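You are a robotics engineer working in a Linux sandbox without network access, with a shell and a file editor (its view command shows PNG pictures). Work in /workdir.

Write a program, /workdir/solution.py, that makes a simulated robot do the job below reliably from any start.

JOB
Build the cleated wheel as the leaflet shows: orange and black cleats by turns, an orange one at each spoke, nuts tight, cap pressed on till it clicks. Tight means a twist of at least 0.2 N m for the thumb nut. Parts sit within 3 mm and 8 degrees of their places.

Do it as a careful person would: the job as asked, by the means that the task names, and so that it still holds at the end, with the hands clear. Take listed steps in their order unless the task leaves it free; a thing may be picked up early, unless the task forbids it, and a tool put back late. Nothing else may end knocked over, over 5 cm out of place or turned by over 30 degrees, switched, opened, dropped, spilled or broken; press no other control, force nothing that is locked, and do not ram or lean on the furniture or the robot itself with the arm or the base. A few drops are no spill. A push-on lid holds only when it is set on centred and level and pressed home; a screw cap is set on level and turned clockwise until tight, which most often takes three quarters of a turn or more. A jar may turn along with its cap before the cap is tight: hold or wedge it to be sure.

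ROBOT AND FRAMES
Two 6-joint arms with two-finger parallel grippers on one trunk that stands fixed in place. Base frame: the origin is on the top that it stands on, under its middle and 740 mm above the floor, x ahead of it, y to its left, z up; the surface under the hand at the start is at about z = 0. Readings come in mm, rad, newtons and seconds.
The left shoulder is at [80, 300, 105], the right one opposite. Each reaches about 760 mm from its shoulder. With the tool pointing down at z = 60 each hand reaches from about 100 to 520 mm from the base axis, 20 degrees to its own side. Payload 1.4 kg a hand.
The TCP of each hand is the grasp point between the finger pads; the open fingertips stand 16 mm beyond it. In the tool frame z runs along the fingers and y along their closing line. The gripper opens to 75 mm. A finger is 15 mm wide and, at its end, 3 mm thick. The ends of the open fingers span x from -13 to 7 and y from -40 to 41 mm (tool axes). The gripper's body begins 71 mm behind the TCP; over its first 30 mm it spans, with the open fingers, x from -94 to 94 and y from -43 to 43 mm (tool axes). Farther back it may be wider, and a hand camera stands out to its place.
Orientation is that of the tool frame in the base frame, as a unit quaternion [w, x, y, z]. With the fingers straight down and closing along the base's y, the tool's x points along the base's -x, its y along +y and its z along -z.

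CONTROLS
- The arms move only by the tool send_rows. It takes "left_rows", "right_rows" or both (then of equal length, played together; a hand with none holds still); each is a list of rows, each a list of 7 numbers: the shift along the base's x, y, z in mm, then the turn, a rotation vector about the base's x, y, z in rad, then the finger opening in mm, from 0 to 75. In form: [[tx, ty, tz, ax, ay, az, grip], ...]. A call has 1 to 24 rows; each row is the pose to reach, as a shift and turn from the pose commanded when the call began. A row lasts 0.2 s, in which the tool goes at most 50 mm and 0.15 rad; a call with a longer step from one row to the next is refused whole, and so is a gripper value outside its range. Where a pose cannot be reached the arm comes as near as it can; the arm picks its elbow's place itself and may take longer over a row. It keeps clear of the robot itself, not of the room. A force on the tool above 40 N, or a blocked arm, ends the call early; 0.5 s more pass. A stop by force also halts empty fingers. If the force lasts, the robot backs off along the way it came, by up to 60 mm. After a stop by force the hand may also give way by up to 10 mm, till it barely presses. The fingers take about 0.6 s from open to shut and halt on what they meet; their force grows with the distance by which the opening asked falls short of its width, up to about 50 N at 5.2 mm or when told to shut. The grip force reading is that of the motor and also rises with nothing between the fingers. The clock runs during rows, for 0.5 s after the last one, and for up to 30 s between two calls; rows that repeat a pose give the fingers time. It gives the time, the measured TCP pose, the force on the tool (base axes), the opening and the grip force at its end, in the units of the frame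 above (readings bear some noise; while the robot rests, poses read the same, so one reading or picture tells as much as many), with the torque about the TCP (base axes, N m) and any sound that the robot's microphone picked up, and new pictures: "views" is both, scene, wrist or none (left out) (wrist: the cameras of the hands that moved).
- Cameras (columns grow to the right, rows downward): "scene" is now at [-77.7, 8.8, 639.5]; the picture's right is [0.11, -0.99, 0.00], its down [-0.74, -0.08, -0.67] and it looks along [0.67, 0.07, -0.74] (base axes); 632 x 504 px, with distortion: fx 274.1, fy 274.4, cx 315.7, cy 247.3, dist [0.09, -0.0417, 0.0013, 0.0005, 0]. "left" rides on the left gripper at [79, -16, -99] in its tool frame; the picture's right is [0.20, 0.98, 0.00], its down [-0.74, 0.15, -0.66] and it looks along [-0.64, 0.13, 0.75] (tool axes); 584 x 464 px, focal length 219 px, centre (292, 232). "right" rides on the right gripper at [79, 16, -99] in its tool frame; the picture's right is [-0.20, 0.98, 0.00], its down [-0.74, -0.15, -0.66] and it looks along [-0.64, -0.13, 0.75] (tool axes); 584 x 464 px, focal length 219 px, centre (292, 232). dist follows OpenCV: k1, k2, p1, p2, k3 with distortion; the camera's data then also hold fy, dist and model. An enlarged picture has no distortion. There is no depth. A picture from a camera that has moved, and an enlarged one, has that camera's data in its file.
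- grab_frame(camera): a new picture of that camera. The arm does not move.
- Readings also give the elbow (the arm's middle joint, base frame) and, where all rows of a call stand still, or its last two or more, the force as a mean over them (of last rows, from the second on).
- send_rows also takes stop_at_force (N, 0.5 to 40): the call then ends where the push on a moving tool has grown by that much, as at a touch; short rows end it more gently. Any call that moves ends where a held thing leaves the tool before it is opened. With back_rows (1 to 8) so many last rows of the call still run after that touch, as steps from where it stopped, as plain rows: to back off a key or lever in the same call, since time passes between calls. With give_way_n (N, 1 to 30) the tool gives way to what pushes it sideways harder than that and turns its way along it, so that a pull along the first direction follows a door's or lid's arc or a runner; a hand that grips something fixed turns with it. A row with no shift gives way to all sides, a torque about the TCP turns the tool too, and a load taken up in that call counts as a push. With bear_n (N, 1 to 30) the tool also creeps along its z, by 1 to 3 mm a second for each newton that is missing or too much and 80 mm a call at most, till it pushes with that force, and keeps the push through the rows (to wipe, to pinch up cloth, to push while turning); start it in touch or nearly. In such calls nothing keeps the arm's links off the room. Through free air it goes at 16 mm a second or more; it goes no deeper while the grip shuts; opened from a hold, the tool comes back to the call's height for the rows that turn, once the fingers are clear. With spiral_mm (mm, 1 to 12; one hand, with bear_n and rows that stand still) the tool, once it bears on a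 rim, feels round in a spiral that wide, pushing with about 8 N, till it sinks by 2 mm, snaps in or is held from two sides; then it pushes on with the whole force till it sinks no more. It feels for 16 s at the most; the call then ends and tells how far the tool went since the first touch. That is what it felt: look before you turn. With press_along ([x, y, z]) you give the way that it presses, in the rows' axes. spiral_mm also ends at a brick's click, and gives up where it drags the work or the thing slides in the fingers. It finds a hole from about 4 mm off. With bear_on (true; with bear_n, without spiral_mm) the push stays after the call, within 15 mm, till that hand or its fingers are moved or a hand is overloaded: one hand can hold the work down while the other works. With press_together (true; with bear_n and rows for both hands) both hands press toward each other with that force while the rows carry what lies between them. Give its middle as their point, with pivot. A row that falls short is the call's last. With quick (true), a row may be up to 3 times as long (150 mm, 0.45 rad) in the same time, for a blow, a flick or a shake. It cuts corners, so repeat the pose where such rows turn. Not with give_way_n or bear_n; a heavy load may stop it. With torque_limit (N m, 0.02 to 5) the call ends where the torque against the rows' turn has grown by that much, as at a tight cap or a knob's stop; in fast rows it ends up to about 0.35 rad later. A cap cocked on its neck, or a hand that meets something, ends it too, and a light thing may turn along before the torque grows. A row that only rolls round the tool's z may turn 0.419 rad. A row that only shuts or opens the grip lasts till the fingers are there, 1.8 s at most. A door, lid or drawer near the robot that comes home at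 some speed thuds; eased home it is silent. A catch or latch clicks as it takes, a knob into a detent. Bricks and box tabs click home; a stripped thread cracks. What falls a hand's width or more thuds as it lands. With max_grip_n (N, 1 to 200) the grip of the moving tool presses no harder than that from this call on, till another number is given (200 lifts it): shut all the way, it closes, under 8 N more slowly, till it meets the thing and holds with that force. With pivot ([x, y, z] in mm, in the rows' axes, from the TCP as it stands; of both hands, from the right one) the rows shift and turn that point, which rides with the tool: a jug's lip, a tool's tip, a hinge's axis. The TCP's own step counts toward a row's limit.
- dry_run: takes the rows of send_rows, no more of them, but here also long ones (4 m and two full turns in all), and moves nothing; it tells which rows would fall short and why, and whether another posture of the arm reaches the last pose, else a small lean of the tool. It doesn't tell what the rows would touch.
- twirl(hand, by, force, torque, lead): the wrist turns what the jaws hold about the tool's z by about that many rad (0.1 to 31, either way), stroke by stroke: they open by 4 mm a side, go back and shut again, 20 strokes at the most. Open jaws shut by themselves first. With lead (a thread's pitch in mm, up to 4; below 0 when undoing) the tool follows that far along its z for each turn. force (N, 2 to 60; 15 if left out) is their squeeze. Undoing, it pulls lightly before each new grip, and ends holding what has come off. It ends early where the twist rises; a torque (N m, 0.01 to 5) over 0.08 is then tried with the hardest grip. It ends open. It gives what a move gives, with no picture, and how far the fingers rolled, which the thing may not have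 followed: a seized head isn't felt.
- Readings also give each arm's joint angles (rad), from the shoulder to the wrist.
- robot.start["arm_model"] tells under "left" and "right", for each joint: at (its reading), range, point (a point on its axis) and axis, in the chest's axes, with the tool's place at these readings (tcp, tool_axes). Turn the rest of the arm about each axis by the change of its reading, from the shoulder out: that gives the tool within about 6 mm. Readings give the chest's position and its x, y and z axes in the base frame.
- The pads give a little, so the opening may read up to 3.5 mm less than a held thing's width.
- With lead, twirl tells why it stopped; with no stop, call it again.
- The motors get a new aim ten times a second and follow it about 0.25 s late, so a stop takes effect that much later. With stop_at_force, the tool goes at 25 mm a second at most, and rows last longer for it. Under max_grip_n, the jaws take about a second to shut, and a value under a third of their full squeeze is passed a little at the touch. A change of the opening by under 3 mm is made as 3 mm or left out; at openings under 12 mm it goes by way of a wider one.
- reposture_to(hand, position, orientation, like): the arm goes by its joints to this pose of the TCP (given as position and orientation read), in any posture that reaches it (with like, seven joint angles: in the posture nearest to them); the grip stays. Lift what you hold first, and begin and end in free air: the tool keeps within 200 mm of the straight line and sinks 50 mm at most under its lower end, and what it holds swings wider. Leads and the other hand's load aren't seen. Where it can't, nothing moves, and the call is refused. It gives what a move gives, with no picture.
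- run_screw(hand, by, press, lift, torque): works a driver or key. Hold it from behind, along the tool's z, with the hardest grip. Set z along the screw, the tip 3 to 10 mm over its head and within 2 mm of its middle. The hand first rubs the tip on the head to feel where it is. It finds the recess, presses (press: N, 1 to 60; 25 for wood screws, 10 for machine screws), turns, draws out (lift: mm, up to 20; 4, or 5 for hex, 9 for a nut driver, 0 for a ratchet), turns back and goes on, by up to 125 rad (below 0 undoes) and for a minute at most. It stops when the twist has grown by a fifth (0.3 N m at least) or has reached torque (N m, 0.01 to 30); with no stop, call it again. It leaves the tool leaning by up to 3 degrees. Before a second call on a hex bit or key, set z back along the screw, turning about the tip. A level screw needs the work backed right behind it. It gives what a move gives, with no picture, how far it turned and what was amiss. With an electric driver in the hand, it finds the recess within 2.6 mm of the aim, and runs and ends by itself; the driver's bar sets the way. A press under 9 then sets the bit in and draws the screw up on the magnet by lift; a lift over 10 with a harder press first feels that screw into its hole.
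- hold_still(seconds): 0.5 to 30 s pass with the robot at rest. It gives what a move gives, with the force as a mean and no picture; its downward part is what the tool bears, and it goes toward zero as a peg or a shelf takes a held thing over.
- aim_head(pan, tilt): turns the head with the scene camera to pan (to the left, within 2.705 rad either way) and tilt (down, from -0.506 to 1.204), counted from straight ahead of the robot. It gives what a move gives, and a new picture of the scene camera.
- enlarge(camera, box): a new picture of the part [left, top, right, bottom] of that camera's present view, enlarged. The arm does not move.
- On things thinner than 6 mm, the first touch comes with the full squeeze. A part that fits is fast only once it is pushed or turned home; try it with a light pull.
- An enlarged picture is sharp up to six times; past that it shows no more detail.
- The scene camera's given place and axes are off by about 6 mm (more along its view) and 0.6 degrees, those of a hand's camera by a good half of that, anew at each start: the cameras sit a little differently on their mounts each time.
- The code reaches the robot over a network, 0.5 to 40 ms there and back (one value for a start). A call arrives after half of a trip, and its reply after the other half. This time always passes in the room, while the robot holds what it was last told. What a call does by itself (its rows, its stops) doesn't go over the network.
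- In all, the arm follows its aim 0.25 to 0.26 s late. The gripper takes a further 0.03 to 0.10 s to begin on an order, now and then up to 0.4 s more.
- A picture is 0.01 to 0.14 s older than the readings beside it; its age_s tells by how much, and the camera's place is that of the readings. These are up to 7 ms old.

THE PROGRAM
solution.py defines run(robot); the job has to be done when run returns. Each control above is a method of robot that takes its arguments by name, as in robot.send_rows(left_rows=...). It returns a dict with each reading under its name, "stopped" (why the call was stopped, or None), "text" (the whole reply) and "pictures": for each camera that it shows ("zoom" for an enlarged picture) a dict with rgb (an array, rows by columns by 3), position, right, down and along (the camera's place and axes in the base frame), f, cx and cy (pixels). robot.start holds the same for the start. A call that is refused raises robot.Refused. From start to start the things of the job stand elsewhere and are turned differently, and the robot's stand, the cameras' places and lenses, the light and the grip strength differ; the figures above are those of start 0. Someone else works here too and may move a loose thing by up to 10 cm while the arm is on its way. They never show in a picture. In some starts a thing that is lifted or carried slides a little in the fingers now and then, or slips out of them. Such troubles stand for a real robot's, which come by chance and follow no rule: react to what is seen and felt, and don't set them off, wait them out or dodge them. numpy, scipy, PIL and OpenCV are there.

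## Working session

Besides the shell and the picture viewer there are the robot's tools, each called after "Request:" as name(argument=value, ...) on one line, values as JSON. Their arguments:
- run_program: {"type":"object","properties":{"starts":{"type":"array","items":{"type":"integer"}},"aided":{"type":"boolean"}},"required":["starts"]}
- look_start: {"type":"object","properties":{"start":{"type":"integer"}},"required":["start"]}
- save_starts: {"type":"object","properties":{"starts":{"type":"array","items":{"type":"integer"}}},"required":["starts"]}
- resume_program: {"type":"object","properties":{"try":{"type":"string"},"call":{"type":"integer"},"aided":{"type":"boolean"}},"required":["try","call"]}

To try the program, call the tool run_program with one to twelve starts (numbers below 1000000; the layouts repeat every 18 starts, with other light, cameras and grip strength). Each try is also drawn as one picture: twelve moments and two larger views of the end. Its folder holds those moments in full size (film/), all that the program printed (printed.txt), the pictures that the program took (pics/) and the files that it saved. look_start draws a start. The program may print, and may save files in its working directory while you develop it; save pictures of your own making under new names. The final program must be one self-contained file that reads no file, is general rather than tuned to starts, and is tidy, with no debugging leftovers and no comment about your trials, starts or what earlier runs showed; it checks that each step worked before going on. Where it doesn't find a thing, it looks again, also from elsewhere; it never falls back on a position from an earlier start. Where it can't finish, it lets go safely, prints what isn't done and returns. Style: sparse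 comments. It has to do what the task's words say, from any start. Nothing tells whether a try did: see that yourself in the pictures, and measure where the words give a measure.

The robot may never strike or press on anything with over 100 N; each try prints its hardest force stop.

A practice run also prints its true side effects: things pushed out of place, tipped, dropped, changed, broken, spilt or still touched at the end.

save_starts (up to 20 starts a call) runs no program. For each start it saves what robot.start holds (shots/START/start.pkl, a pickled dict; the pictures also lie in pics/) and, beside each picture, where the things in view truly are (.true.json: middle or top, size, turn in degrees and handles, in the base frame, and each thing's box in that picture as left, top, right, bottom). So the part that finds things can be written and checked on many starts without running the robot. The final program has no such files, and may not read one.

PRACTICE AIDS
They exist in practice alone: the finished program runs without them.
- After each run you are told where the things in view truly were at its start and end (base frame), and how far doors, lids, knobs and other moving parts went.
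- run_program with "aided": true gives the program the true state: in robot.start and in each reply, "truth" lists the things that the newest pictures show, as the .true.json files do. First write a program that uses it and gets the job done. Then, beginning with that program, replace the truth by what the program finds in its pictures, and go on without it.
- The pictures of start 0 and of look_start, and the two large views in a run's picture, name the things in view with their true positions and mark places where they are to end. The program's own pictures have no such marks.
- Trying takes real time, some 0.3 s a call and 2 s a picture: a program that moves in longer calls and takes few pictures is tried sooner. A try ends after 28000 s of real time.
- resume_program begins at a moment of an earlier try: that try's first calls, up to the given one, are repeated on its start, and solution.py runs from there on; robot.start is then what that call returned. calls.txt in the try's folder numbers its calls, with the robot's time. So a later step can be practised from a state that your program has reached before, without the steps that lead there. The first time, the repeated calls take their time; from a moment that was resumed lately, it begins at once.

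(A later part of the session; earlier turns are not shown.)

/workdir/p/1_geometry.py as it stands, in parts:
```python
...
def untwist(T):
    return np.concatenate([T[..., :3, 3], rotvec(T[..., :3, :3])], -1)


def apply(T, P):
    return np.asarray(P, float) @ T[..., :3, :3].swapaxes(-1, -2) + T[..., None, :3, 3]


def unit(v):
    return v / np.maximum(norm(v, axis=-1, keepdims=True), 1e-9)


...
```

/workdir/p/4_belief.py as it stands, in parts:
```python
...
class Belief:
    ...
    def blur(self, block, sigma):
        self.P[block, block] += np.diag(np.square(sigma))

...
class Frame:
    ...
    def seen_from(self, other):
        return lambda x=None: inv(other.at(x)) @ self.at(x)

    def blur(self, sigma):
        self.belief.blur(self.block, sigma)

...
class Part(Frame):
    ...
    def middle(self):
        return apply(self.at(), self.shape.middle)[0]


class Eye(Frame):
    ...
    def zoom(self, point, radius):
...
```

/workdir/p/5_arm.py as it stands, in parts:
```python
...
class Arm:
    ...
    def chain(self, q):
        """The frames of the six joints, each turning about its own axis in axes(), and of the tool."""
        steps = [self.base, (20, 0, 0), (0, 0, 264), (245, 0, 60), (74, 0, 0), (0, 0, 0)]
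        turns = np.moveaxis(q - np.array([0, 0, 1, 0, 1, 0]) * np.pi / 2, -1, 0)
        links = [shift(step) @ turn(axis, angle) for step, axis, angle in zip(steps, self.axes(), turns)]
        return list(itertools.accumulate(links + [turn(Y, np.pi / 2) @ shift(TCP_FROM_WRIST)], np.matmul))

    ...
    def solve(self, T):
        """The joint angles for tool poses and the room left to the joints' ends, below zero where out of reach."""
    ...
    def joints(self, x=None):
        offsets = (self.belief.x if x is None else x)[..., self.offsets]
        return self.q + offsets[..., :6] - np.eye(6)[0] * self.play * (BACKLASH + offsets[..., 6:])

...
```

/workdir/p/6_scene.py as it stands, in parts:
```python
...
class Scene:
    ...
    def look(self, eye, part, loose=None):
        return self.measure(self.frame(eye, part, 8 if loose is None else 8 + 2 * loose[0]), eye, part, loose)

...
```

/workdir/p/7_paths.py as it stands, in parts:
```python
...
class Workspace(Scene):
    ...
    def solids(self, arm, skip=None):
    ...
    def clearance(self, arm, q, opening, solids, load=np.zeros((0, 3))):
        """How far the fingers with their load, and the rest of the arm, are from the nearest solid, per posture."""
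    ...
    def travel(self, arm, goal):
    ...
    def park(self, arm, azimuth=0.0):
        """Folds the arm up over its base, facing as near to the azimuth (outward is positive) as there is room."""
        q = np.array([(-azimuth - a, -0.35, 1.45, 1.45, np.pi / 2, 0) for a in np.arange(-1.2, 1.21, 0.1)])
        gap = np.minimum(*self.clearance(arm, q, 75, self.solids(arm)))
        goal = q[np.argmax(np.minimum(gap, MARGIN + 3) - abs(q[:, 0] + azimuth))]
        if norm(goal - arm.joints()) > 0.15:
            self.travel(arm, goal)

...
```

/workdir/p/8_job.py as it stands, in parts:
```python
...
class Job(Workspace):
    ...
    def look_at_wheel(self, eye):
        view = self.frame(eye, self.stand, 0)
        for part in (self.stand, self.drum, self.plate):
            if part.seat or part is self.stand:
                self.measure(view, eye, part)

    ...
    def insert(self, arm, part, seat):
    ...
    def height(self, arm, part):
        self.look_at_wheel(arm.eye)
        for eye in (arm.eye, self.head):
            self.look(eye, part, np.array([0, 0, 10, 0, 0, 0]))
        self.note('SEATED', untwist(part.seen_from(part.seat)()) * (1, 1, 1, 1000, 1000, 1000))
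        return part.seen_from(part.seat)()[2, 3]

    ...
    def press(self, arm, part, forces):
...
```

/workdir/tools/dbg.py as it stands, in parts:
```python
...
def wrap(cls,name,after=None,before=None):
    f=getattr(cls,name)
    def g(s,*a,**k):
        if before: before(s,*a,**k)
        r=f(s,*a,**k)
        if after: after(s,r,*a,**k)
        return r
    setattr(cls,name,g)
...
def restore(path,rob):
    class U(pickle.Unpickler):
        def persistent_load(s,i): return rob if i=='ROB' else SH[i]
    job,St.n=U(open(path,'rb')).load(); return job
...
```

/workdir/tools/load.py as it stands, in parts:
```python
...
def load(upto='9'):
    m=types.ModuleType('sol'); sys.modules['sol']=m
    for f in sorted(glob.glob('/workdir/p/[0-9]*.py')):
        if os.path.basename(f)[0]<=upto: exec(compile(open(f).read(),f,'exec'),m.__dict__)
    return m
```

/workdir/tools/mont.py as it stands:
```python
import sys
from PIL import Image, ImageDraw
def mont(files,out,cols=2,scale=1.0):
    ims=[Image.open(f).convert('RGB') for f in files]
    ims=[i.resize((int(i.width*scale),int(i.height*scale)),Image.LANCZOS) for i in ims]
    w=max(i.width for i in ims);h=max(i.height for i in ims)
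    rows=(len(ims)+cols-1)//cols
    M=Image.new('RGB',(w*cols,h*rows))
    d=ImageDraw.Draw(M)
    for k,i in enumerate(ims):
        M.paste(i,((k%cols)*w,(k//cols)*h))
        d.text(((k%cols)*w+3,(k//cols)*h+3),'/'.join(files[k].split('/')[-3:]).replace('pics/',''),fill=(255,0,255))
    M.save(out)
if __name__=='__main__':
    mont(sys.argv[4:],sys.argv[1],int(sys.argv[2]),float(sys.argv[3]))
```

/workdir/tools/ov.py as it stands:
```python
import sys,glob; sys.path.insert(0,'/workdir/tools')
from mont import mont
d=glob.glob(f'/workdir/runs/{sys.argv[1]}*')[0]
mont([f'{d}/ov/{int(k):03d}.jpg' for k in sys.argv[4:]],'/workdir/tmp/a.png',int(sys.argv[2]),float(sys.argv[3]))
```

```bash
cd /workdir; grep -v -e creep -e move -e "stand " -e "clamp pl" -e "drum " runs/026_start0/log.txt | cut -c1-170
```

```text
[1050] LOW 0 [  0.23  -0.12  31.52   0.98 -12.79   1.18] [-1.  0.  0.] [0.02 0.03 0.04]
[1051] LOW 3 [  0.36  -0.19  30.92  -0.97 -12.8    0.65] [-0.4  0.5  6.7] [0.01 0.03 0.02]
[1052] LOW 6 [ 0.04  0.16 28.25  1.62 -5.86 -0.91] [-1.1  0.   9.1] [ 0.01  0.   -0.01]
[1053] LOW 9 [-0.28 -0.44 26.26 -2.14 -7.88  2.47] [ 0.4  0.  12. ] [ 0.   -0.04 -0.01]
[1054] LOW 12 [-0.42 -0.14 22.31  1.86 -8.    1.85] [ 0.4  0.7 12.8] [-0.06 -0.03  0.02]
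[1055] LOW 12 [-0.18 -0.77 17.4  -4.06 -7.04  0.44] [-0.9  1.1 11.3] [-0.03 -0.02  0.04]
[1056] LOW 12 [-0.43 -0.7  12.43 -1.32 -2.08 -1.35] [-0.9  1.  13.1] [-0.07 -0.02 -0.03]
[1057] LOW 12 [-0.42 -0.1   6.47 -0.23 -1.18  2.02] [-1.2  1.8 11.6] [-0.07 -0.02  0.02]
[1058] LOW 12 [-0.38 -0.67  0.68 -2.42 -2.27  0.65] [-0.8  1.4 12.4] [-0.06 -0.02  0.02]
[1059] LOW 12 [-0.39  0.06 -1.59  0.36 -1.35  2.27] [-0.3  1.6 14.6] [-0.08  0.07  0.  ]
[1060] LOW 15 [ -0.17  -0.77  -2.37  -2.7  -12.34  -0.65] [-0.3  1.7 19.3] [-0.03 -0.1  -0.01]
[1061]   match#1 left bearing  sup 0.84 n 135 chi 0.6 [ 0.1  0.   0.  -1.1  4.  -0. ]
[1061]   match#2 left bearing loose sup 0.85 n 135 chi 0.0 [-0.2 -0.   0.1 -2.3  8.2 -0. ]
[1062]   match#3 scene bearing  sup 0.63 n 63 chi 8.3 [ 1.4  1.6  1.4 -1.5  2.   0.2]
[1062]   match#4 scene bearing loose sup 0.66 n 63 chi 0.9 [  0.6   1.1   1.7 -11.8  27.6   4.5]
[1062] END [  1.32   0.64  -1.19  -3.99 -10.27  -0.42] [-0.3  1.7 19.3] [-0.03 -0.1  -0.01]
[1064]   grip left (np.float64(44.8),) 44.7 0.0
[1067]   match#6 left bearing  sup 0.87 n 155 chi 1.9 [ 0.3  0.1  1.  -1.2  0.2 -0.1]
[1067]   match#7 left bearing loose sup 0.87 n 155 chi 0.1 [ 0.   0.   1.2 -1.5  0.6 -0. ]
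[1068]   match#8 scene bearing  sup 0.76 n 162 chi 0.7 [-0.   0.2  0.3  0.  -0.4 -0. ]
[1068]   match#9 scene bearing loose sup 0.76 n 162 chi 0.2 [-0.2  0.1  0.6  0.2 -0.5 -0. ]
[1068] SEATED [ 0.53  0.3   0.42 -0.63  0.65 -0.01]
[1068] CHECKPOINT bearing 1068 cpu 1
[1070]   match#10 left cap  sup 0.57 n 115 chi 1.6 [-0.5  0.9 -0.9  2.2 -2.3 -0.2]
[1070]   match#11 left cap loose sup 0.57 n 115 chi 0.8 [ -0.5   0.8  -0.8   1.9  -2.7 -25.8]
[1072]   match#12 left cap  sup 0.58 n 114 chi 3.0 [ 0.2 -0.1 -1.8  1.6 -2.4 -0.1]
[1072]   match#13 left cap loose sup 0.58 n 114 chi 2.1 [ 0.1 -0.1 -1.7  1.4 -2.1  4.5]
[1074]   match#14 left cap  sup 0.60 n 114 chi 5.2 [ 1.2  0.  -2.6  1.3  1.9  0. ]
[1075]   grip left (0,) 24.6 50.2
[1077]   match#15 left cap  sup 0.67 n 96 chi 5.4 [ 1.4  0.6 -2.8  9.8  8.9 -1.6]
[1077]   match#16 left cap loose sup 0.70 n 96 chi 1.8 [ 1.7  0.8 -3.3 15.3 11.5 -6.3]
[1079]   match#17 left cap  sup 0.62 n 97 chi 3.7 [ 1.4  0.4 -2.2  4.3  5.  -0.8]
[1079]   match#18 left cap loose sup 0.65 n 97 chi 1.2 [ 1.7  0.6 -2.6  8.8  7.4 -3.4]
[1081]   match#21 left cap  sup 0.63 n 98 chi 2.8 [ 1.2  0.3 -1.8  3.8  2.6 -0.7]
[1081] miss [   4.51    1.8    37.1   111.26 -192.8     0.53]
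[1087]   match#24 left cap  sup 0.66 n 98 chi 2.0 [ 1.   0.3 -1.4  3.2  0.3 -0.6]
[1087] miss [   1.66   -0.04   24.42   88.8  -162.92   -3.54]
[1088]   match#25 scene cap  sup 0.50 n 41 chi 0.2 [ 0.1 -0.1 -0.2 -0.1  3.2 -0.5]
[1091]   match#28 left cap  sup 0.64 n 98 chi 1.7 [ 0.6  0.1 -0.8  1.8  0.4 -0.3]
[1091] miss [   3.27    2.59   21.9    87.34 -142.12    4.86]
[1096]   match#31 left cap  sup 0.63 n 98 chi 1.2 [ 0.5  0.1 -0.6  0.9 -1.7 -0.3]
[1096] miss [   0.4     0.36   17.24   73.64 -127.36   -2.9 ]
[1097] LOW 0 [   2.3     1.26   13.45   76.32 -133.8     3.34] [ 0.4 -1.1  1.2] [ 0.02 -0.02 -0.01]
[1098] LOW 0 [   0.93    0.05    8.99   56.14 -104.95   -0.84] [-1.7  2.9 -1.2] [-0.02 -0.02 -0.02]
[1099] LOW 0 [   0.62    0.65    5.94   60.06 -101.86    2.51] [ 0.3 -2.5  1.6] [-0.02  0.07  0.  ]
[1100] LOW 0 [   0.92    0.86    5.84   62.57 -108.53   -1.69] [-0.4 -1.4  3.2] [ 0.01  0.05 -0.01]
[1101] LOW 3 [   0.72    0.5     4.35   61.36 -106.85    2.06] [-0.2 -1.3  7.6] [0.07 0.03 0.  ]
[1102]   match#32 left cap  sup 0.71 n 98 chi 1.2 [ 0.4  0.1 -0.6 -1.  -0.2 -0.1]
[1102]   match#33 left cap loose sup 0.72 n 98 chi 0.5 [ 1.   0.2 -1.5 -0.8  3.  -0.5]
[1103]   match#34 scene cap  sup 0.18 n 51 chi 0.3 [ 0.   0.3  0.3 -0.7  0.8 -0. ]
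[1103]   match#35 scene cap loose sup 0.60 n 51 chi 0.1 [  0.   -0.    0.7 -15.    4.2  -0.1]
[1103] END [   0.79    0.66    4.85   53.77 -103.47    1.74] [-0.2 -1.3  7.6] [0.07 0.03 0.  ]
[1105]   grip left (np.float64(34.6),) 34.8 0.1
[1108]   match#37 left cap  sup 0.34 n 116 chi 0.4 [-0.5  0.   0.1  0.3  0.4  0. ]
[1108]   match#38 left cap loose sup 0.60 n 116 chi 0.9 [ 0.4  0.3  4.6 -0.3 -2.6  0.1]
[1109]   match#39 scene cap  sup 0.57 n 117 chi 0.7 [-0.   0.2  0.5  1.3 -0.1  0. ]
[1109]   match#40 scene cap loose sup 0.56 n 117 chi 0.1 [-0.   0.   0.8  1.7 -0.1  0. ]
[1109] SEATED [-0.07  0.23  5.67  0.21 -0.81  0.03]
[1109] CHECKPOINT cap 1109 cpu 4
[1110]   grip left (np.float64(0.0), 10) 0.0 1.8
[1113]   match#42 left cap  sup 0.57 n 118 chi 1.6 [ 0.5  0.5 -0.8 -1.4  0.1  0.1]
[1113]   match#43 left cap loose sup 0.57 n 118 chi 1.6 [ 0.5  0.5 -0.8 -1.5  0.2  0.1]
[1114]   match#44 scene cap  sup 0.57 n 119 chi 0.3 [0.1 0.1 0.1 1.6 0.4 0. ]
[1114]   match#45 scene cap loose sup 0.57 n 119 chi 0.2 [0.1 0.  0.2 1.8 0.2 0. ]
[1114] SEATED [-0.03  0.31  5.61  0.47 -0.9   0.07]
[1123] PRESS 8 [ 0.5 -1.6  8.5] [-0.44  0.4  22.21]
[1124] PRESS 14 [-0.5  1.  10.9] [-2.12 -1.4  19.32]
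[1125] PRESS 20 [ 0.  -0.6 19.6] [-2.87 -1.89 18.14]
[1126] PRESS 26 [-0.9  0.5 23.9] [-4.3  -3.16 12.78]
[1127] PRESS 32 [-0.6 -0.3 30.6] [-4.95 -2.31 10.43]
[1131]   match#47 left cap  sup 0.59 n 118 chi 13.9 [ 0.1  0.1 -2.2  2.5 -3.2 -0.1]
[1131]   match#48 left cap loose sup 0.59 n 118 chi 0.7 [ 0.4  0.3 -2.7 -0.6  0.2 -0. ]
[1132]   match#49 scene cap  sup 0.56 n 120 chi 7.2 [-0.3 -0.4 -0.3  2.5 -0.2 -0. ]
[1132]   match#50 scene cap loose sup 0.58 n 120 chi 0.8 [-0.2 -0.  -1.3  1.6 -0.2 -0. ]
[1132] SEATED [-0.1   0.3   5.02  0.95 -1.21  0.06]
[1132] cpu 5
```

```bash
cd /workdir && python - <<'E'
import json,glob
seen={}
for f in glob.glob('shots/*/pics/*.true.json'):
    for t in json.load(open(f))['things']: seen.setdefault(t['name'],set()).add((tuple(t['size']),tuple(t['foot_top_z'])))
print(seen)
E
tail -32 runs/026_start0/log.txt | grep -v match | cut -c1-150; python tools/ov.py 026 3 0.8 14 17 32 42 47 49
```

```text
{'wheel drum': {((150.0, 150.0, 46.0), (0.0, 46.0))}, 'tall cleat': {((25.0, 14.0, 45.0), (4.0, 49.0))}, 'low cleat': {((19.0, 14.0, 45.0), (4.0, 49.0))}, 'clamp plate': {((152.0, 152.0, 16.0), (0.0, 16.0))}, 'flanged bearing': {((36.0, 36.0, 22.0), (0.0, 22.0))}, 'thumb nut': {((26.0, 26.0, 25.0), (0.0, 25.0))}}
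[1111]   move left 1 [274. -67. 168.] err [ 0.5  0.7 -3.1] [ 0.  2.  9. -5.  6.  5.] F [ 0.8 -2.6  1. ]
[1114] SEATED [-0.03  0.31  5.61  0.47 -0.9   0.07]
[1115]   move left 2 [274. -67. 149.] err [-0.4 -0.2 -2.6] [ 1.  6.  0.  1. -1. -3.] F [ 1.  -2.5  0.7]
[1116] creep [0.41 0.19 2.61] [-0.    0.45 -0.45  0.45 -0.   -0.  ] [ 1.5 -3.3 -0.2  4.5  1.2  0.5]
[1117] creep [ 0.89 -0.91  1.38] [-0.   0.6 -0.6  0.6 -0.  -0. ] [ 0.7 -0.1 -0.2  0.4 -0.5 -1.2]
[1118] creep [ 0.97 -0.93  1.28] [-0.    0.75 -0.75  0.75 -0.   -0.  ] [ 2.   1.6 -2.7  1.1  0.   0. ]
[1119] creep [ 0.86 -0.61  1.17] [-0.   0.9 -0.9  0.9 -0.  -0. ] [-0.5 -0.   0.  -0.   0.6  1.4]
[1120] creep [ 0.81 -0.62  1.17] [-0.    1.05 -1.05  1.05 -0.   -0.  ] [ 0.2  0.1  0.2 -0.3 -0.6 -1.6]
[1121] creep [ 0.83 -0.56  1.26] [-0.   1.2 -1.2  1.2 -0.  -0. ] [ -1.1   8.1 -15.1  11.   -0.4  -1. ]
[1122]   move left 2 [274. -67. 138.] err [ 0.4 -0.5  7.1] [  1. -13.  -6.  -0.   4.   6.] F [ 1.  -1.3  3.2]
[1123] PRESS 8 [ 0.5 -1.6  8.5] [-0.44  0.4  22.21]
[1124] PRESS 14 [-0.5  1.  10.9] [-2.12 -1.4  19.32]
[1125] PRESS 20 [ 0.  -0.6 19.6] [-2.87 -1.89 18.14]
[1126] PRESS 26 [-0.9  0.5 23.9] [-4.3  -3.16 12.78]
[1127] PRESS 32 [-0.6 -0.3 30.6] [-4.95 -2.31 10.43]
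[1129]   move left 3 [273. -66. 173.] err [ 0.3 -0.3  1. ] [-0.  2. -7.  4. -0. -0.] F [ 0.1  2.  -0.6]
[1132] SEATED [-0.1   0.3   5.02  0.95 -1.21  0.06]
[1132] cpu 5
```

View /workdir/tmp/a.png

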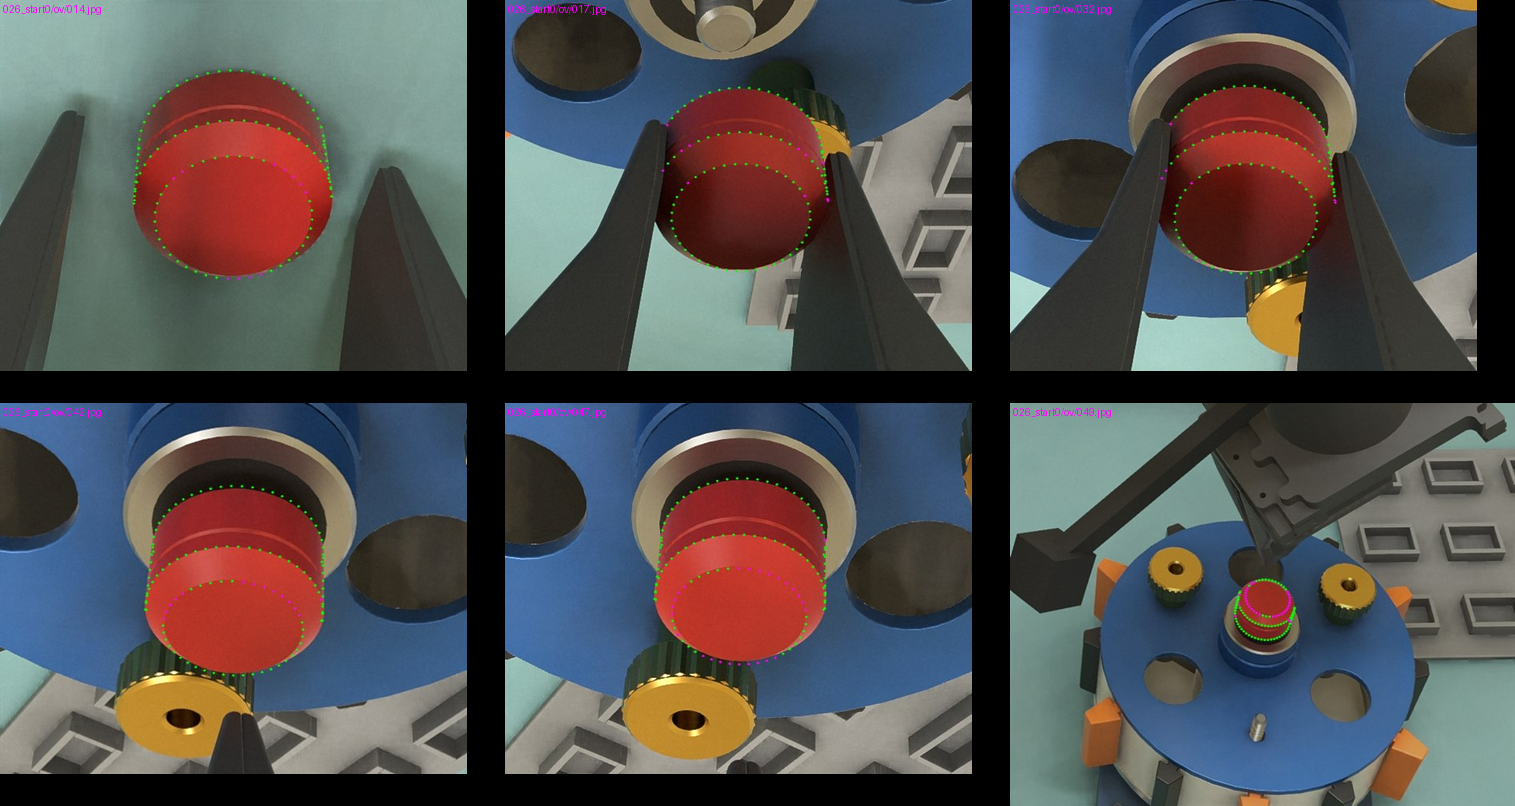

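```bash
cd /workdir && cat > solution.py <<'E'
import sys; sys.path.insert(0,'/workdir/tools')
def run(robot):
    import dbg
    from dbg import S,log,np,K,cv2
    @dbg.guard
    def main(r):
        job=dbg.restore('/workdir/runs/026_start0/ck/1109.pkl',r)
        part=job.cap; arm=job.arms[0]
        def after(s,_,q,f):
            for e in (job.head,arm.eye):
                v=e.zoom(part.middle(),35); cv2.imwrite(f'p{dbg.St.n}.jpg',v.rgb[...,::-1].clip(0,255).astype('u1'))
                log([t for t in dbg.St.truth if 'cap' in t['name']])
        dbg.wrap(S.Arm,'bear',after)
        job.press(arm, part, (8, 16, 22, 28, 34))
        job.height(arm,part)
    main(robot)
E
```

```text
(no output)
```

Request:
resume_program(try="026_start0", call=1109, aided=true)

```text
start 0: the program ran to its end; ended at 1201 s after 34 calls; force stops 0; side effects: none; picture: runs/027_start0/film.png
truly, at the start (base frame, mm): wheel drum middle [252.0, 250.0, 23.0], turned -95.0 degrees; tall cleat middle [355.0, -171.0, 27.0], turned -82.0 degrees; low cleat middle [368.0, -270.0, 27.0], turned -82.0 degrees; tall cleat middle [361.0, -220.0, 27.0], turned -82.0 degrees; low cleat middle [374.0, -319.0, 27.0], turned -82.0 degrees; tall cleat middle [404.0, -164.0, 27.0], turned -82.0 degrees; low cleat middle [417.0, -263.0, 27.0], turned -82.0 degrees; tall cleat middle [411.0, -213.0, 27.0], turned -82.0 degrees; low cleat middle [424.0, -313.0, 27.0], turned -82.0 degrees; tall cleat middle [454.0, -157.0, 27.0], turned -82.0 degrees; low cleat middle [467.0, -256.0, 27.0], turned -82.0 degrees; tall cleat middle [460.0, -207.0, 27.0], turned -82.0 degrees; low cleat middle [474.0, -306.0, 27.0], turned -82.0 degrees; clamp plate middle [292.0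, 446.0, 8.0], turned -114.0 degrees; flanged bearing middle [470.0, 240.0, 11.0], turned -83.0 degrees; thumb nut middle [261.0, -339.0, 13.0], turned -65.0 degrees
truly, at the end (base frame, mm): wheel drum middle [275.0, -75.0, 58.0], turned -90.0 degrees; tall cleat middle [196.0, -75.0, 58.0], turned -180.0 degrees; low cleat middle [209.0, -38.0, 58.0], turned 150.0 degrees; tall cleat middle [353.0, -75.0, 58.0], turned 1.0 degrees; low cleat middle [340.0, -112.0, 58.0], turned -29.0 degrees; tall cleat middle [235.0, -143.0, 58.0], turned -120.0 degrees; low cleat middle [209.0, -113.0, 58.0], turned -150.0 degrees; tall cleat middle [313.0, -7.0, 58.0], turned 60.0 degrees; low cleat middle [340.0, -37.0, 58.0], turned 30.0 degrees; tall cleat middle [314.0, -143.0, 58.0], turned -60.0 degrees; low cleat middle [275.0, -150.0, 58.0], turned -89.0 degrees; tall cleat middle [235.0, -8.0, 58.0], turned 120.0 degrees; low cleat middle [274.0, -1.0, 58.0], turned 91.0 degrees; clamp plate middle [275.0, -76.0, 89.0], turned 150.0 degrees; flanged bearing middle [275.0, -75.0, 96.0], turned -142.0 degrees; thumb nut middle [299.0, -117.0, 98.0], turned -68.0 degrees
```

```bash
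cd /workdir; grep -v -e creep -e move -e match runs/027_start0/log.txt | cut -c1-220; python - <<'E'
import sys,glob; sys.path.insert(0,'tools')
from mont import mont
f=sorted(glob.glob('runs/027*/p1*.jpg'))
mont(f[0::2]+f[1::2],'tmp/a.png',6,0.5)
E
```

```text
[1110]   grip left (np.float64(0.0), 10) 0.0 2.3
[1114] SEATED [-0.04  0.29  5.65  0.41 -0.99  0.07]
[1123] []
[1124] []
[1124] PRESS 8 [ 0.4 -0.6  8.5] [ 0.07 -0.28 22.12]
[1126] []
[1127] []
[1127] PRESS 16 [ 1.6 -0.4 16.3] [-1.83 -0.92 19.05]
[1129] []
[1130] []
[1130] PRESS 22 [-0.1 -0.2 22.1] [-3.16 -1.97 17.68]
[1132] []
[1133] []
[1133] PRESS 28 [ 0.1 -1.7 25.6] [-4.33 -2.98 12.11]
[1135] []
[1136] []
[1136] PRESS 34 [-0.9 -0.7 33. ] [-4.53 -3.04  9.94]
[1138] []
[1139] []
[1143] SEATED [-0.1   0.3   5.04  0.87 -1.27  0.07]
[1143] cpu 1
```

View /workdir/tmp/a.png

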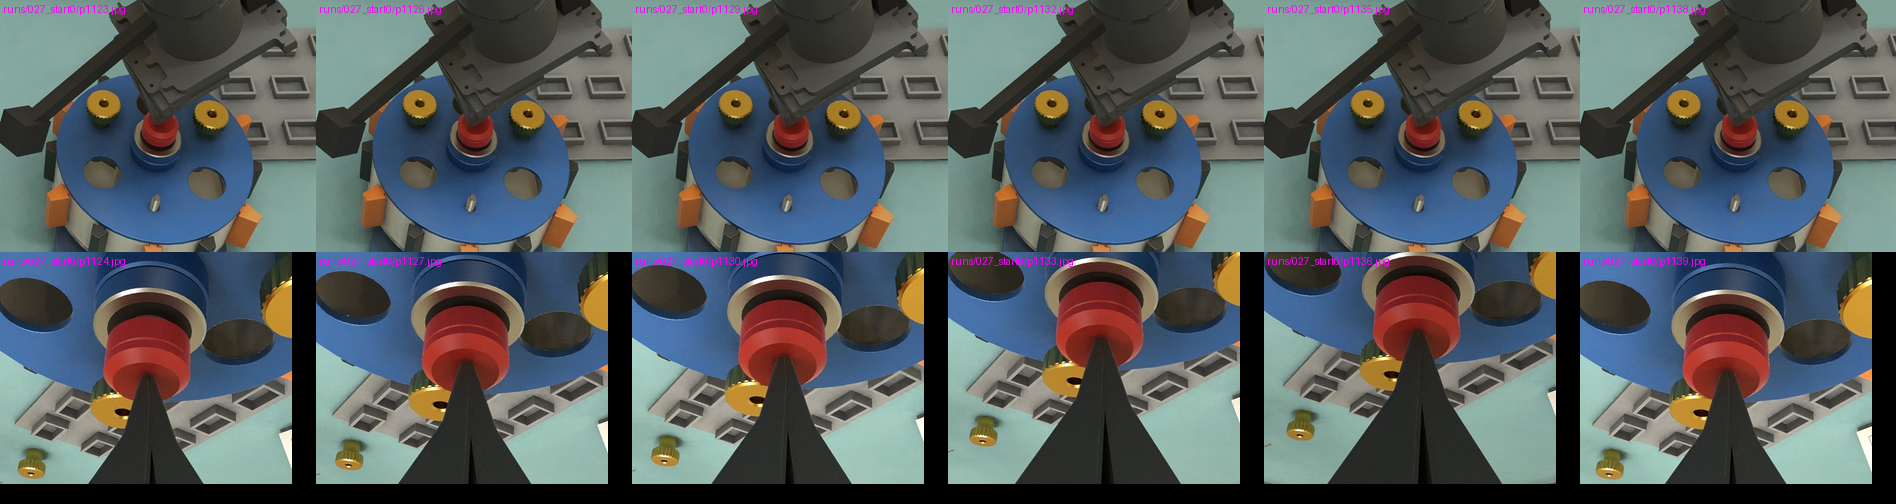

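```bash
cd /workdir && cat > solution.py <<'E'
import sys; sys.path.insert(0,'/workdir/tools')
def run(robot):
    import dbg
    from dbg import S,log,np,K,cv2
    @dbg.guard
    def main(r):
        job=dbg.restore('/workdir/runs/026_start0/ck/1109.pkl',r)
        part=job.cap; arm=job.arms[0]
        def after(s,_,q,f):
            log([l for l in s.reply['text'].split('\n') if not l.startswith(('right','chest'))])
        dbg.wrap(S.Arm,'bear',after)
        job.press(arm, part, (18, 24, 30, 36))
        job.park(arm)
        v=job.head.zoom(part.middle(),35); cv2.imwrite(f'p1.jpg',v.rgb[...,::-1].clip(0,255).astype('u1'))
        v=job.head.zoom(S.apply(job.leaflet.at(),[(45,-120,75)])[0],70); cv2.imwrite(f'p2.jpg',v.rgb[...,::-1].clip(0,255).astype('u1'))
        part.blur([0,0,5,0,0,0]); job.look_at_wheel(job.head); job.look(job.head,part); log(S.untwist(part.seen_from(part.seat)())*K)
    main(robot)
E
```

```text
(no output)
```

Request:
resume_program(try="026_start0", call=1109)

```text
start 0: the program ran to its end; ended at 1199 s after 18 calls; force stops 0; side effects: none; picture: runs/028_start0/film.png
truly, at the start (base frame, mm): wheel drum middle [252.0, 250.0, 23.0], turned -95.0 degrees; tall cleat middle [355.0, -171.0, 27.0], turned -82.0 degrees; low cleat middle [368.0, -270.0, 27.0], turned -82.0 degrees; tall cleat middle [361.0, -220.0, 27.0], turned -82.0 degrees; low cleat middle [374.0, -319.0, 27.0], turned -82.0 degrees; tall cleat middle [404.0, -164.0, 27.0], turned -82.0 degrees; low cleat middle [417.0, -263.0, 27.0], turned -82.0 degrees; tall cleat middle [411.0, -213.0, 27.0], turned -82.0 degrees; low cleat middle [424.0, -313.0, 27.0], turned -82.0 degrees; tall cleat middle [454.0, -157.0, 27.0], turned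 -82.0 degrees; low cleat middle [467.0, -256.0, 27.0], turned -82.0 degrees; tall cleat middle [460.0, -207.0, 27.0], turned -82.0 degrees; low cleat middle [474.0, -306.0, 27.0], turned -82.0 degrees; clamp plate middle [292.0, 446.0, 8.0], turned -114.0 degrees; flanged bearing middle [470.0, 240.0, 11.0], turned -83.0 degrees; thumb nut middle [261.0, -339.0, 13.0], turned -65.0 degrees
truly, at the end (base frame, mm): wheel drum middle [275.0, -75.0, 58.0], turned -90.0 degrees; tall cleat middle [196.0, -75.0, 58.0], turned -180.0 degrees; low cleat middle [209.0, -38.0, 58.0], turned 150.0 degrees; tall cleat middle [353.0, -75.0, 58.0], turned 1.0 degrees; low cleat middle [340.0, -112.0, 58.0], turned -29.0 degrees; tall cleat middle [235.0, -143.0, 58.0], turned -120.0 degrees; low cleat middle [209.0, -113.0, 58.0], turned -150.0 degrees; tall cleat middle [313.0, -7.0, 58.0], turned 60.0 degrees; low cleat middle [340.0, -37.0, 58.0], turned 30.0 degrees; tall cleat middle [314.0, -143.0, 58.0], turned -60.0 degrees; low cleat middle [275.0, -150.0, 58.0], turned -89.0 degrees; tall cleat middle [235.0, -8.0, 58.0], turned 120.0 degrees; low cleat middle [274.0, -1.0, 58.0], turned 91.0 degrees; clamp plate middle [275.0, -76.0, 89.0], turned 150.0 degrees; flanged bearing middle [275.0, -75.0, 96.0], turned -142.0 degrees; thumb nut middle [299.0, -117.0, 98.0], turned -68.0 degrees
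```

```bash
cd /workdir; grep -v -e creep -e move -e match runs/028_start0/log.txt | cut -c1-620; python - <<'E'
import sys,glob; sys.path.insert(0,'tools')
from mont import mont
f=sorted(glob.glob('runs/028*/p?.jpg'))
mont(f,'tmp/a.png',2,1.2)
E
```

```text
[1110]   grip left (np.float64(0.0), 10) 0.0 2.3
[1114] SEATED [-0.04  0.31  5.6   0.44 -0.95  0.06]
[1117] ['time_s: 1187.4', 'left_position: [267.7, -71.1, 144.7]', 'left_orientation: [0.15, 0.482, 0.857, -0.102]', 'left_contact_force: [0.8, -0.8, 15.1]', 'left_moment: [0.05, -0.03, -0.01]', 'left_opening: 0.0', 'left_grip_force: 1.7', 'left_joint angles: [1.049, 0.438, 0.0, 1.211, 1.129, 1.548, 0.03]', 'left_elbow: [125.9, 186.1, 344.1]', "left joints allow a turn about the tool's z of: [2.094, -2.094]", 'head pan, tilt: [0.106, 0.838]']
[1117] PRESS 18 [ 0.8 -0.8 15.1] [-3.95 -1.66 18.85]
[1118] ['time_s: 1189.1', 'left_position: [267.1, -69.3, 141.6]', 'left_orientation: [0.144, 0.483, 0.858, -0.097]', 'left_contact_force: [0.1, -0.8, 23.0]', 'left_moment: [0.04, 0.03, 0.0]', 'left_opening: 0.0', 'left_grip_force: 2.3', 'left_joint angles: [1.049, 0.443, 0.0, 1.213, 1.136, 1.552, 0.028]', 'left_elbow: [126.1, 184.1, 342.9]', "left joints allow a turn about the tool's z of: [2.094, -2.094]", 'head pan, tilt: [0.106, 0.838]']
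[1118] PRESS 24 [ 0.1 -0.8 23. ] [-6.   -2.23 15.8 ]
[1119] ['time_s: 1190.7', 'left_position: [266.7, -69.4, 136.5]', 'left_orientation: [0.14, 0.484, 0.859, -0.093]', 'left_contact_force: [-0.2, -0.1, 27.6]', 'left_moment: [0.02, 0.02, 0.03]', 'left_opening: 0.0', 'left_grip_force: 2.4', 'left_joint angles: [1.051, 0.454, 0.0, 1.216, 1.134, 1.553, 0.028]', 'left_elbow: [127.0, 181.9, 341.9]', "left joints allow a turn about the tool's z of: [2.094, -2.094]", 'head pan, tilt: [0.106, 0.838]']
[1119] PRESS 30 [-0.2 -0.1 27.6] [-6.08 -2.68 10.72]
[1120] ['time_s: 1192.2', 'left_position: [267.2, -69.3, 135.1]', 'left_orientation: [0.139, 0.485, 0.859, -0.091]', 'left_contact_force: [-1.4, -0.2, 35.8]', 'left_moment: [-0.01, -0.04, -0.01]', 'left_opening: 0.0', 'left_grip_force: 2.3', 'left_joint angles: [1.052, 0.457, 0.0, 1.216, 1.134, 1.559, 0.028]', 'left_elbow: [128.0, 181.9, 342.1]', "left joints allow a turn about the tool's z of: [2.094, -2.094]", 'head pan, tilt: [0.106, 0.838]']
[1120] PRESS 36 [-1.4 -0.2 35.8] [-6.27 -2.12  9.35]
[1121] ['time_s: 1193.8', 'left_position: [269.6, -72.2, 147.1]', 'left_orientation: [0.157, 0.48, 0.857, -0.102]', 'left_contact_force: [-0.8, 0.9, 6.4]', 'left_moment: [0.0, 0.02, 0.01]', 'left_opening: 0.0', 'left_grip_force: 2.4', 'left_joint angles: [1.049, 0.435, 0.0, 1.208, 1.122, 1.557, 0.031]', 'left_elbow: [125.1, 186.0, 345.0]', "left joints allow a turn about the tool's z of: [2.094, -2.094]", 'head pan, tilt: [0.106, 0.838]']
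[1127] [-0.15  0.27  4.04  0.94 -1.29  0.05]
[1127] cpu 1
```

View /workdir/tmp/a.png

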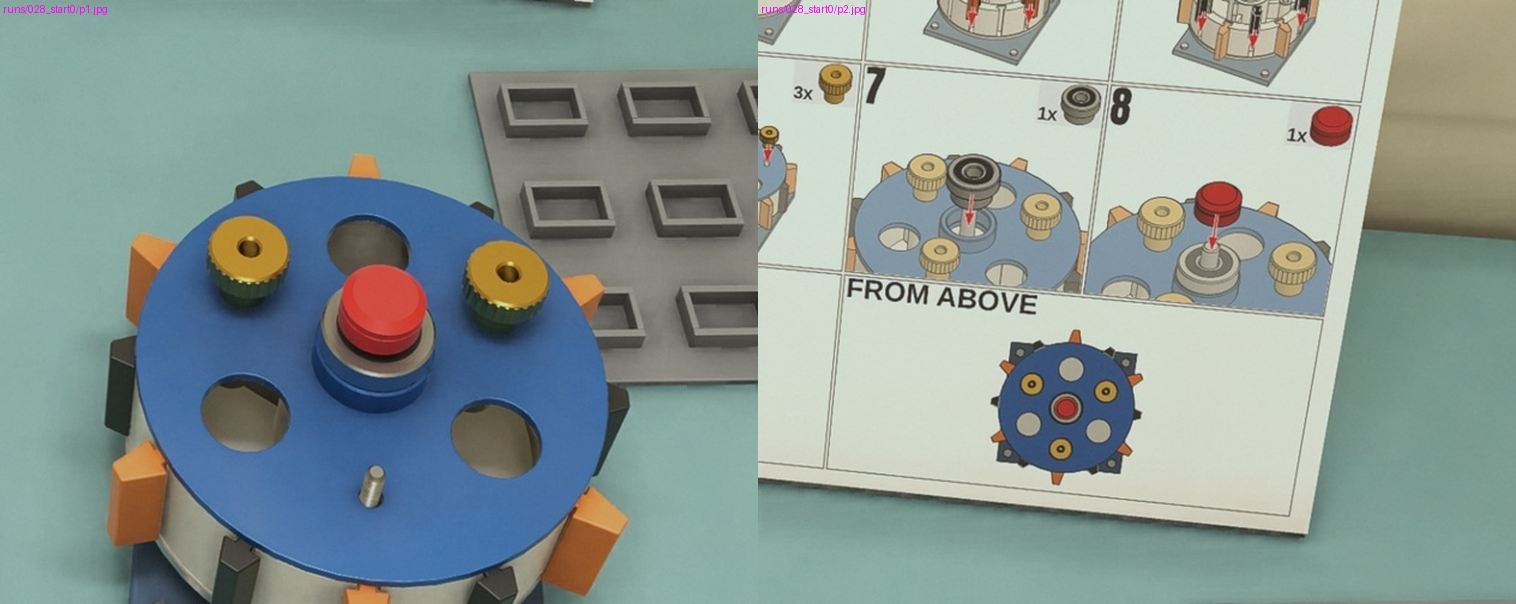

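```bash
cd /workdir && cat > solution.py <<'E'
import sys; sys.path.insert(0,'/workdir/tools')
def run(robot):
    import dbg
    from dbg import S,log,np,K,cv2
    @dbg.guard
    def main(r):
        job=dbg.restore('/workdir/runs/026_start0/ck/1109.pkl',r)
        part=job.cap; arm=job.arms[0]
        def truth():
            for c in ('left','right'):
                log(c,[t for t in r.grab_frame(camera=c)['truth'] if 'cap' in t['name'] or 'bear' in t['name']])
        truth()
        def after(s,_,q,f):
            log([l.split(':')[0] for l in s.reply['text'].split('\n') if not l.startswith(('left_','chest'))],[k for k in s.reply if not k.startswith(('left_','right_'))])
            truth()
        dbg.wrap(S.Arm,'bear',after)
        job.press(arm, part, (20, 30))
        truth()
    main(robot)
E
```

```text
(no output)
```

Request:
resume_program(try="026_start0", call=1109, aided=true)

```text
start 0: the program ran to its end; ended at 1195 s after 25 calls; force stops 0; side effects: none; picture: runs/029_start0/film.png
truly, at the start (base frame, mm): wheel drum middle [252.0, 250.0, 23.0], turned -95.0 degrees; tall cleat middle [355.0, -171.0, 27.0], turned -82.0 degrees; low cleat middle [368.0, -270.0, 27.0], turned -82.0 degrees; tall cleat middle [361.0, -220.0, 27.0], turned -82.0 degrees; low cleat middle [374.0, -319.0, 27.0], turned -82.0 degrees; tall cleat middle [404.0, -164.0, 27.0], turned -82.0 degrees; low cleat middle [417.0, -263.0, 27.0], turned -82.0 degrees; tall cleat middle [411.0, -213.0, 27.0], turned -82.0 degrees; low cleat middle [424.0, -313.0, 27.0], turned -82.0 degrees; tall cleat middle [454.0, -157.0, 27.0], turned -82.0 degrees; low cleat middle [467.0, -256.0, 27.0], turned -82.0 degrees; tall cleat middle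 [460.0, -207.0, 27.0], turned -82.0 degrees; low cleat middle [474.0, -306.0, 27.0], turned -82.0 degrees; clamp plate middle [292.0, 446.0, 8.0], turned -114.0 degrees; flanged bearing middle [470.0, 240.0, 11.0], turned -83.0 degrees; thumb nut middle [261.0, -339.0, 13.0], turned -65.0 degrees
truly, at the end (base frame, mm): wheel drum middle [275.0, -75.0, 58.0], turned -90.0 degrees; tall cleat middle [196.0, -75.0, 58.0], turned -180.0 degrees; low cleat middle [209.0, -38.0, 58.0], turned 150.0 degrees; tall cleat middle [353.0, -75.0, 58.0], turned 1.0 degrees; low cleat middle [340.0, -112.0, 58.0], turned -29.0 degrees; tall cleat middle [235.0, -143.0, 58.0], turned -120.0 degrees; low cleat middle [209.0, -113.0, 58.0], turned -150.0 degrees; tall cleat middle [313.0, -7.0, 58.0], turned 60.0 degrees; low cleat middle [340.0, -37.0, 58.0], turned 30.0 degrees; tall cleat middle [314.0, -143.0, 58.0], turned -60.0 degrees; low cleat middle [275.0, -150.0, 58.0], turned -89.0 degrees; tall cleat middle [235.0, -8.0, 58.0], turned 120.0 degrees; low cleat middle [274.0, -1.0, 58.0], turned 91.0 degrees; clamp plate middle [275.0, -76.0, 89.0], turned 150.0 degrees; flanged bearing middle [275.0, -75.0, 96.0], turned -142.0 degrees; thumb nut middle [299.0, -117.0, 98.0], turned -68.0 degrees
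```

```bash
cd /workdir; grep -v -e creep -e move -e match runs/029_start0/log.txt | cut -c1-620; cat runs/026_start0/log.txt | grep -e send_rows
```

```text
[1110] left [{'name': 'flanged bearing', 'centre': [275.0, -75.0, 96.0], 'size': [36.0, 36.0, 22.0], 'yaw': -142.0, 'tilt': 0, 'foot_top_z': [85.0, 107.0]}]
[1111] right [{'name': 'flanged bearing', 'centre': [275.0, -75.0, 96.0], 'size': [36.0, 36.0, 22.0], 'yaw': -142.0, 'tilt': 0, 'foot_top_z': [85.0, 107.0]}]
[1112]   grip left (np.float64(0.0), 10) 0.0 38.5
[1116] SEATED [-0.03  0.31  5.6   0.46 -0.98  0.06]
[1123] ['time_s', 'right_position', 'right_orientation', 'right_contact_force', 'right_moment', 'right_opening', 'right_grip_force', 'right_joint angles', 'right_elbow', "left joints allow a turn about the tool's z of", 'head pan, tilt'] ['stopped', 'text', 'time_s', 'chest position', 'chest axes', 'head pan, tilt', 'truth', 'arm_model', "left joints allow a turn about the tool's z of"]
[1124] left [{'name': 'flanged bearing', 'centre': [275.0, -75.0, 96.0], 'size': [36.0, 36.0, 22.0], 'yaw': -142.0, 'tilt': 0, 'foot_top_z': [85.0, 107.0]}]
[1125] right [{'name': 'flanged bearing', 'centre': [275.0, -75.0, 96.0], 'size': [36.0, 36.0, 22.0], 'yaw': -142.0, 'tilt': 0, 'foot_top_z': [85.0, 107.0]}]
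[1125] PRESS 20 [-0.4 -0.8 20.2] [-0.94 -1.45 18.64]
[1126] ['time_s', 'right_position', 'right_orientation', 'right_contact_force', 'right_moment', 'right_opening', 'right_grip_force', 'right_joint angles', 'right_elbow', "left joints allow a turn about the tool's z of", 'head pan, tilt'] ['stopped', 'text', 'time_s', 'chest position', 'chest axes', 'head pan, tilt', 'truth', 'arm_model', "left joints allow a turn about the tool's z of"]
[1127] left [{'name': 'flanged bearing', 'centre': [275.0, -75.0, 96.0], 'size': [36.0, 36.0, 22.0], 'yaw': -142.0, 'tilt': 0, 'foot_top_z': [85.0, 107.0]}]
[1128] right [{'name': 'flanged bearing', 'centre': [275.0, -75.0, 96.0], 'size': [36.0, 36.0, 22.0], 'yaw': -142.0, 'tilt': 0, 'foot_top_z': [85.0, 107.0]}]
[1128] PRESS 30 [-0.5 -1.1 27.3] [-2.83 -2.33 10.98]
[1129] ['time_s', 'right_position', 'right_orientation', 'right_contact_force', 'right_moment', 'right_opening', 'right_grip_force', 'right_joint angles', 'right_elbow', "left joints allow a turn about the tool's z of", 'head pan, tilt'] ['stopped', 'text', 'time_s', 'chest position', 'chest axes', 'head pan, tilt', 'truth', 'arm_model', "left joints allow a turn about the tool's z of"]
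[1130] left [{'name': 'flanged bearing', 'centre': [275.0, -75.0, 96.0], 'size': [36.0, 36.0, 22.0], 'yaw': -142.0, 'tilt': 0, 'foot_top_z': [85.0, 107.0]}]
[1131] right [{'name': 'flanged bearing', 'centre': [275.0, -75.0, 96.0], 'size': [36.0, 36.0, 22.0], 'yaw': -142.0, 'tilt': 0, 'foot_top_z': [85.0, 107.0]}]
[1133] left [{'name': 'flanged bearing', 'centre': [275.0, -75.0, 96.0], 'size': [36.0, 36.0, 22.0], 'yaw': -142.0, 'tilt': 0, 'foot_top_z': [85.0, 107.0]}]
[1134] right [{'name': 'flanged bearing', 'centre': [275.0, -75.0, 96.0], 'size': [36.0, 36.0, 22.0], 'yaw': -142.0, 'tilt': 0, 'foot_top_z': [85.0, 107.0]}]
[1134] cpu 0
```

```bash
cd /workdir && cat > solution.py <<'E'
import sys; sys.path.insert(0,'/workdir/tools')
def run(robot):
    import dbg
    from dbg import S,log,np,K,cv2
    @dbg.guard
    def main(r):
        job=dbg.restore('/workdir/runs/026_start0/ck/1109.pkl',r)
        part=job.cap; arm=job.arms[0]; R=job.arms[1]
        def aimcam(a,p,dist,want):
            q=S.RANDOM.uniform(S.LOW+.1,S.HIGH-.1,(150000,6)); q[:,0]=S.RANDOM.uniform(-.5,1.5,len(q))
            C=a.chain(q)[-1]@a.eye.local; v=p-C[:,:3,3]; d=S.norm(v,axis=1)
            cost=abs(d-dist)/100+3*(1-(S.unit(v)*C[:,:3,2]).sum(1))+want(S.unit(v))
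            i=np.argsort(cost)[:400]; q=q[i]
            g=np.minimum(*job.clearance(a,q,75,job.solids(a)))
            q2,room=a.solve(a.chain(q)[-1])
            job.travel(a,q[(g>40)&(room>.1)&(S.norm(q2-q,axis=1)<.01)][0])
        def shot(e,p,rad,n): v=e.zoom(p,rad); cv2.imwrite(f'p{n}.jpg',v.rgb[...,::-1].clip(0,255).astype('u1'))
        job.park(arm)
        aimcam(R,part.middle(),220,lambda u:3*abs(u[:,2]+.05))
        shot(R.eye,part.middle(),20,1); qv=R.joints()
        job.park(R)
        job.press(arm, part, (20, 30))
        job.park(arm)
        job.travel(R,qv); shot(R.eye,part.middle(),20,2)
        job.park(R)
        p=S.apply(job.leaflet.at(),[(28,105,48)])[0]; n=job.leaflet.at()[:3,:3]@(0.87,0,-.5)
        aimcam(arm,p,250,lambda u:3*(1-u@n)); shot(arm.eye,p,45,3)
    main(robot)
E
```

```text
(no output)
```

Request:
resume_program(try="026_start0", call=1109)

```text
start 0: the program ran to its end; ended at 1227 s after 28 calls; force stops 0; side effects: none; picture: runs/030_start0/film.png
truly, at the start (base frame, mm): wheel drum middle [252.0, 250.0, 23.0], turned -95.0 degrees; tall cleat middle [355.0, -171.0, 27.0], turned -82.0 degrees; low cleat middle [368.0, -270.0, 27.0], turned -82.0 degrees; tall cleat middle [361.0, -220.0, 27.0], turned -82.0 degrees; low cleat middle [374.0, -319.0, 27.0], turned -82.0 degrees; tall cleat middle [404.0, -164.0, 27.0], turned -82.0 degrees; low cleat middle [417.0, -263.0, 27.0], turned -82.0 degrees; tall cleat middle [411.0, -213.0, 27.0], turned -82.0 degrees; low cleat middle [424.0, -313.0, 27.0], turned -82.0 degrees; tall cleat middle [454.0, -157.0, 27.0], turned -82.0 degrees; low cleat middle [467.0, -256.0, 27.0], turned -82.0 degrees; tall cleat middle [460.0, -207.0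, 27.0], turned -82.0 degrees; low cleat middle [474.0, -306.0, 27.0], turned -82.0 degrees; clamp plate middle [292.0, 446.0, 8.0], turned -114.0 degrees; flanged bearing middle [470.0, 240.0, 11.0], turned -83.0 degrees; thumb nut middle [261.0, -339.0, 13.0], turned -65.0 degrees
truly, at the end (base frame, mm): wheel drum middle [275.0, -75.0, 58.0], turned -90.0 degrees; tall cleat middle [196.0, -75.0, 58.0], turned -180.0 degrees; low cleat middle [209.0, -38.0, 58.0], turned 150.0 degrees; tall cleat middle [353.0, -75.0, 58.0], turned 1.0 degrees; low cleat middle [340.0, -112.0, 58.0], turned -29.0 degrees; tall cleat middle [235.0, -143.0, 58.0], turned -120.0 degrees; low cleat middle [209.0, -113.0, 58.0], turned -150.0 degrees; tall cleat middle [313.0, -7.0, 58.0], turned 60.0 degrees; low cleat middle [340.0, -37.0, 58.0], turned 30.0 degrees; tall cleat middle [314.0, -143.0, 58.0], turned -60.0 degrees; low cleat middle [275.0, -150.0, 58.0], turned -89.0 degrees; tall cleat middle [235.0, -8.0, 58.0], turned 120.0 degrees; low cleat middle [274.0, -1.0, 58.0], turned 91.0 degrees; clamp plate middle [275.0, -76.0, 89.0], turned 150.0 degrees; flanged bearing middle [275.0, -75.0, 96.0], turned -142.0 degrees; thumb nut middle [299.0, -117.0, 98.0], turned -68.0 degrees
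```

```bash
cd /workdir; python - <<'E'
import sys,glob; sys.path.insert(0,'tools')
from mont import mont
f=sorted(glob.glob('runs/030*/p?.jpg'))
mont(f,'tmp/a.png',3,1.1)
E
```

```text
(no output)
```

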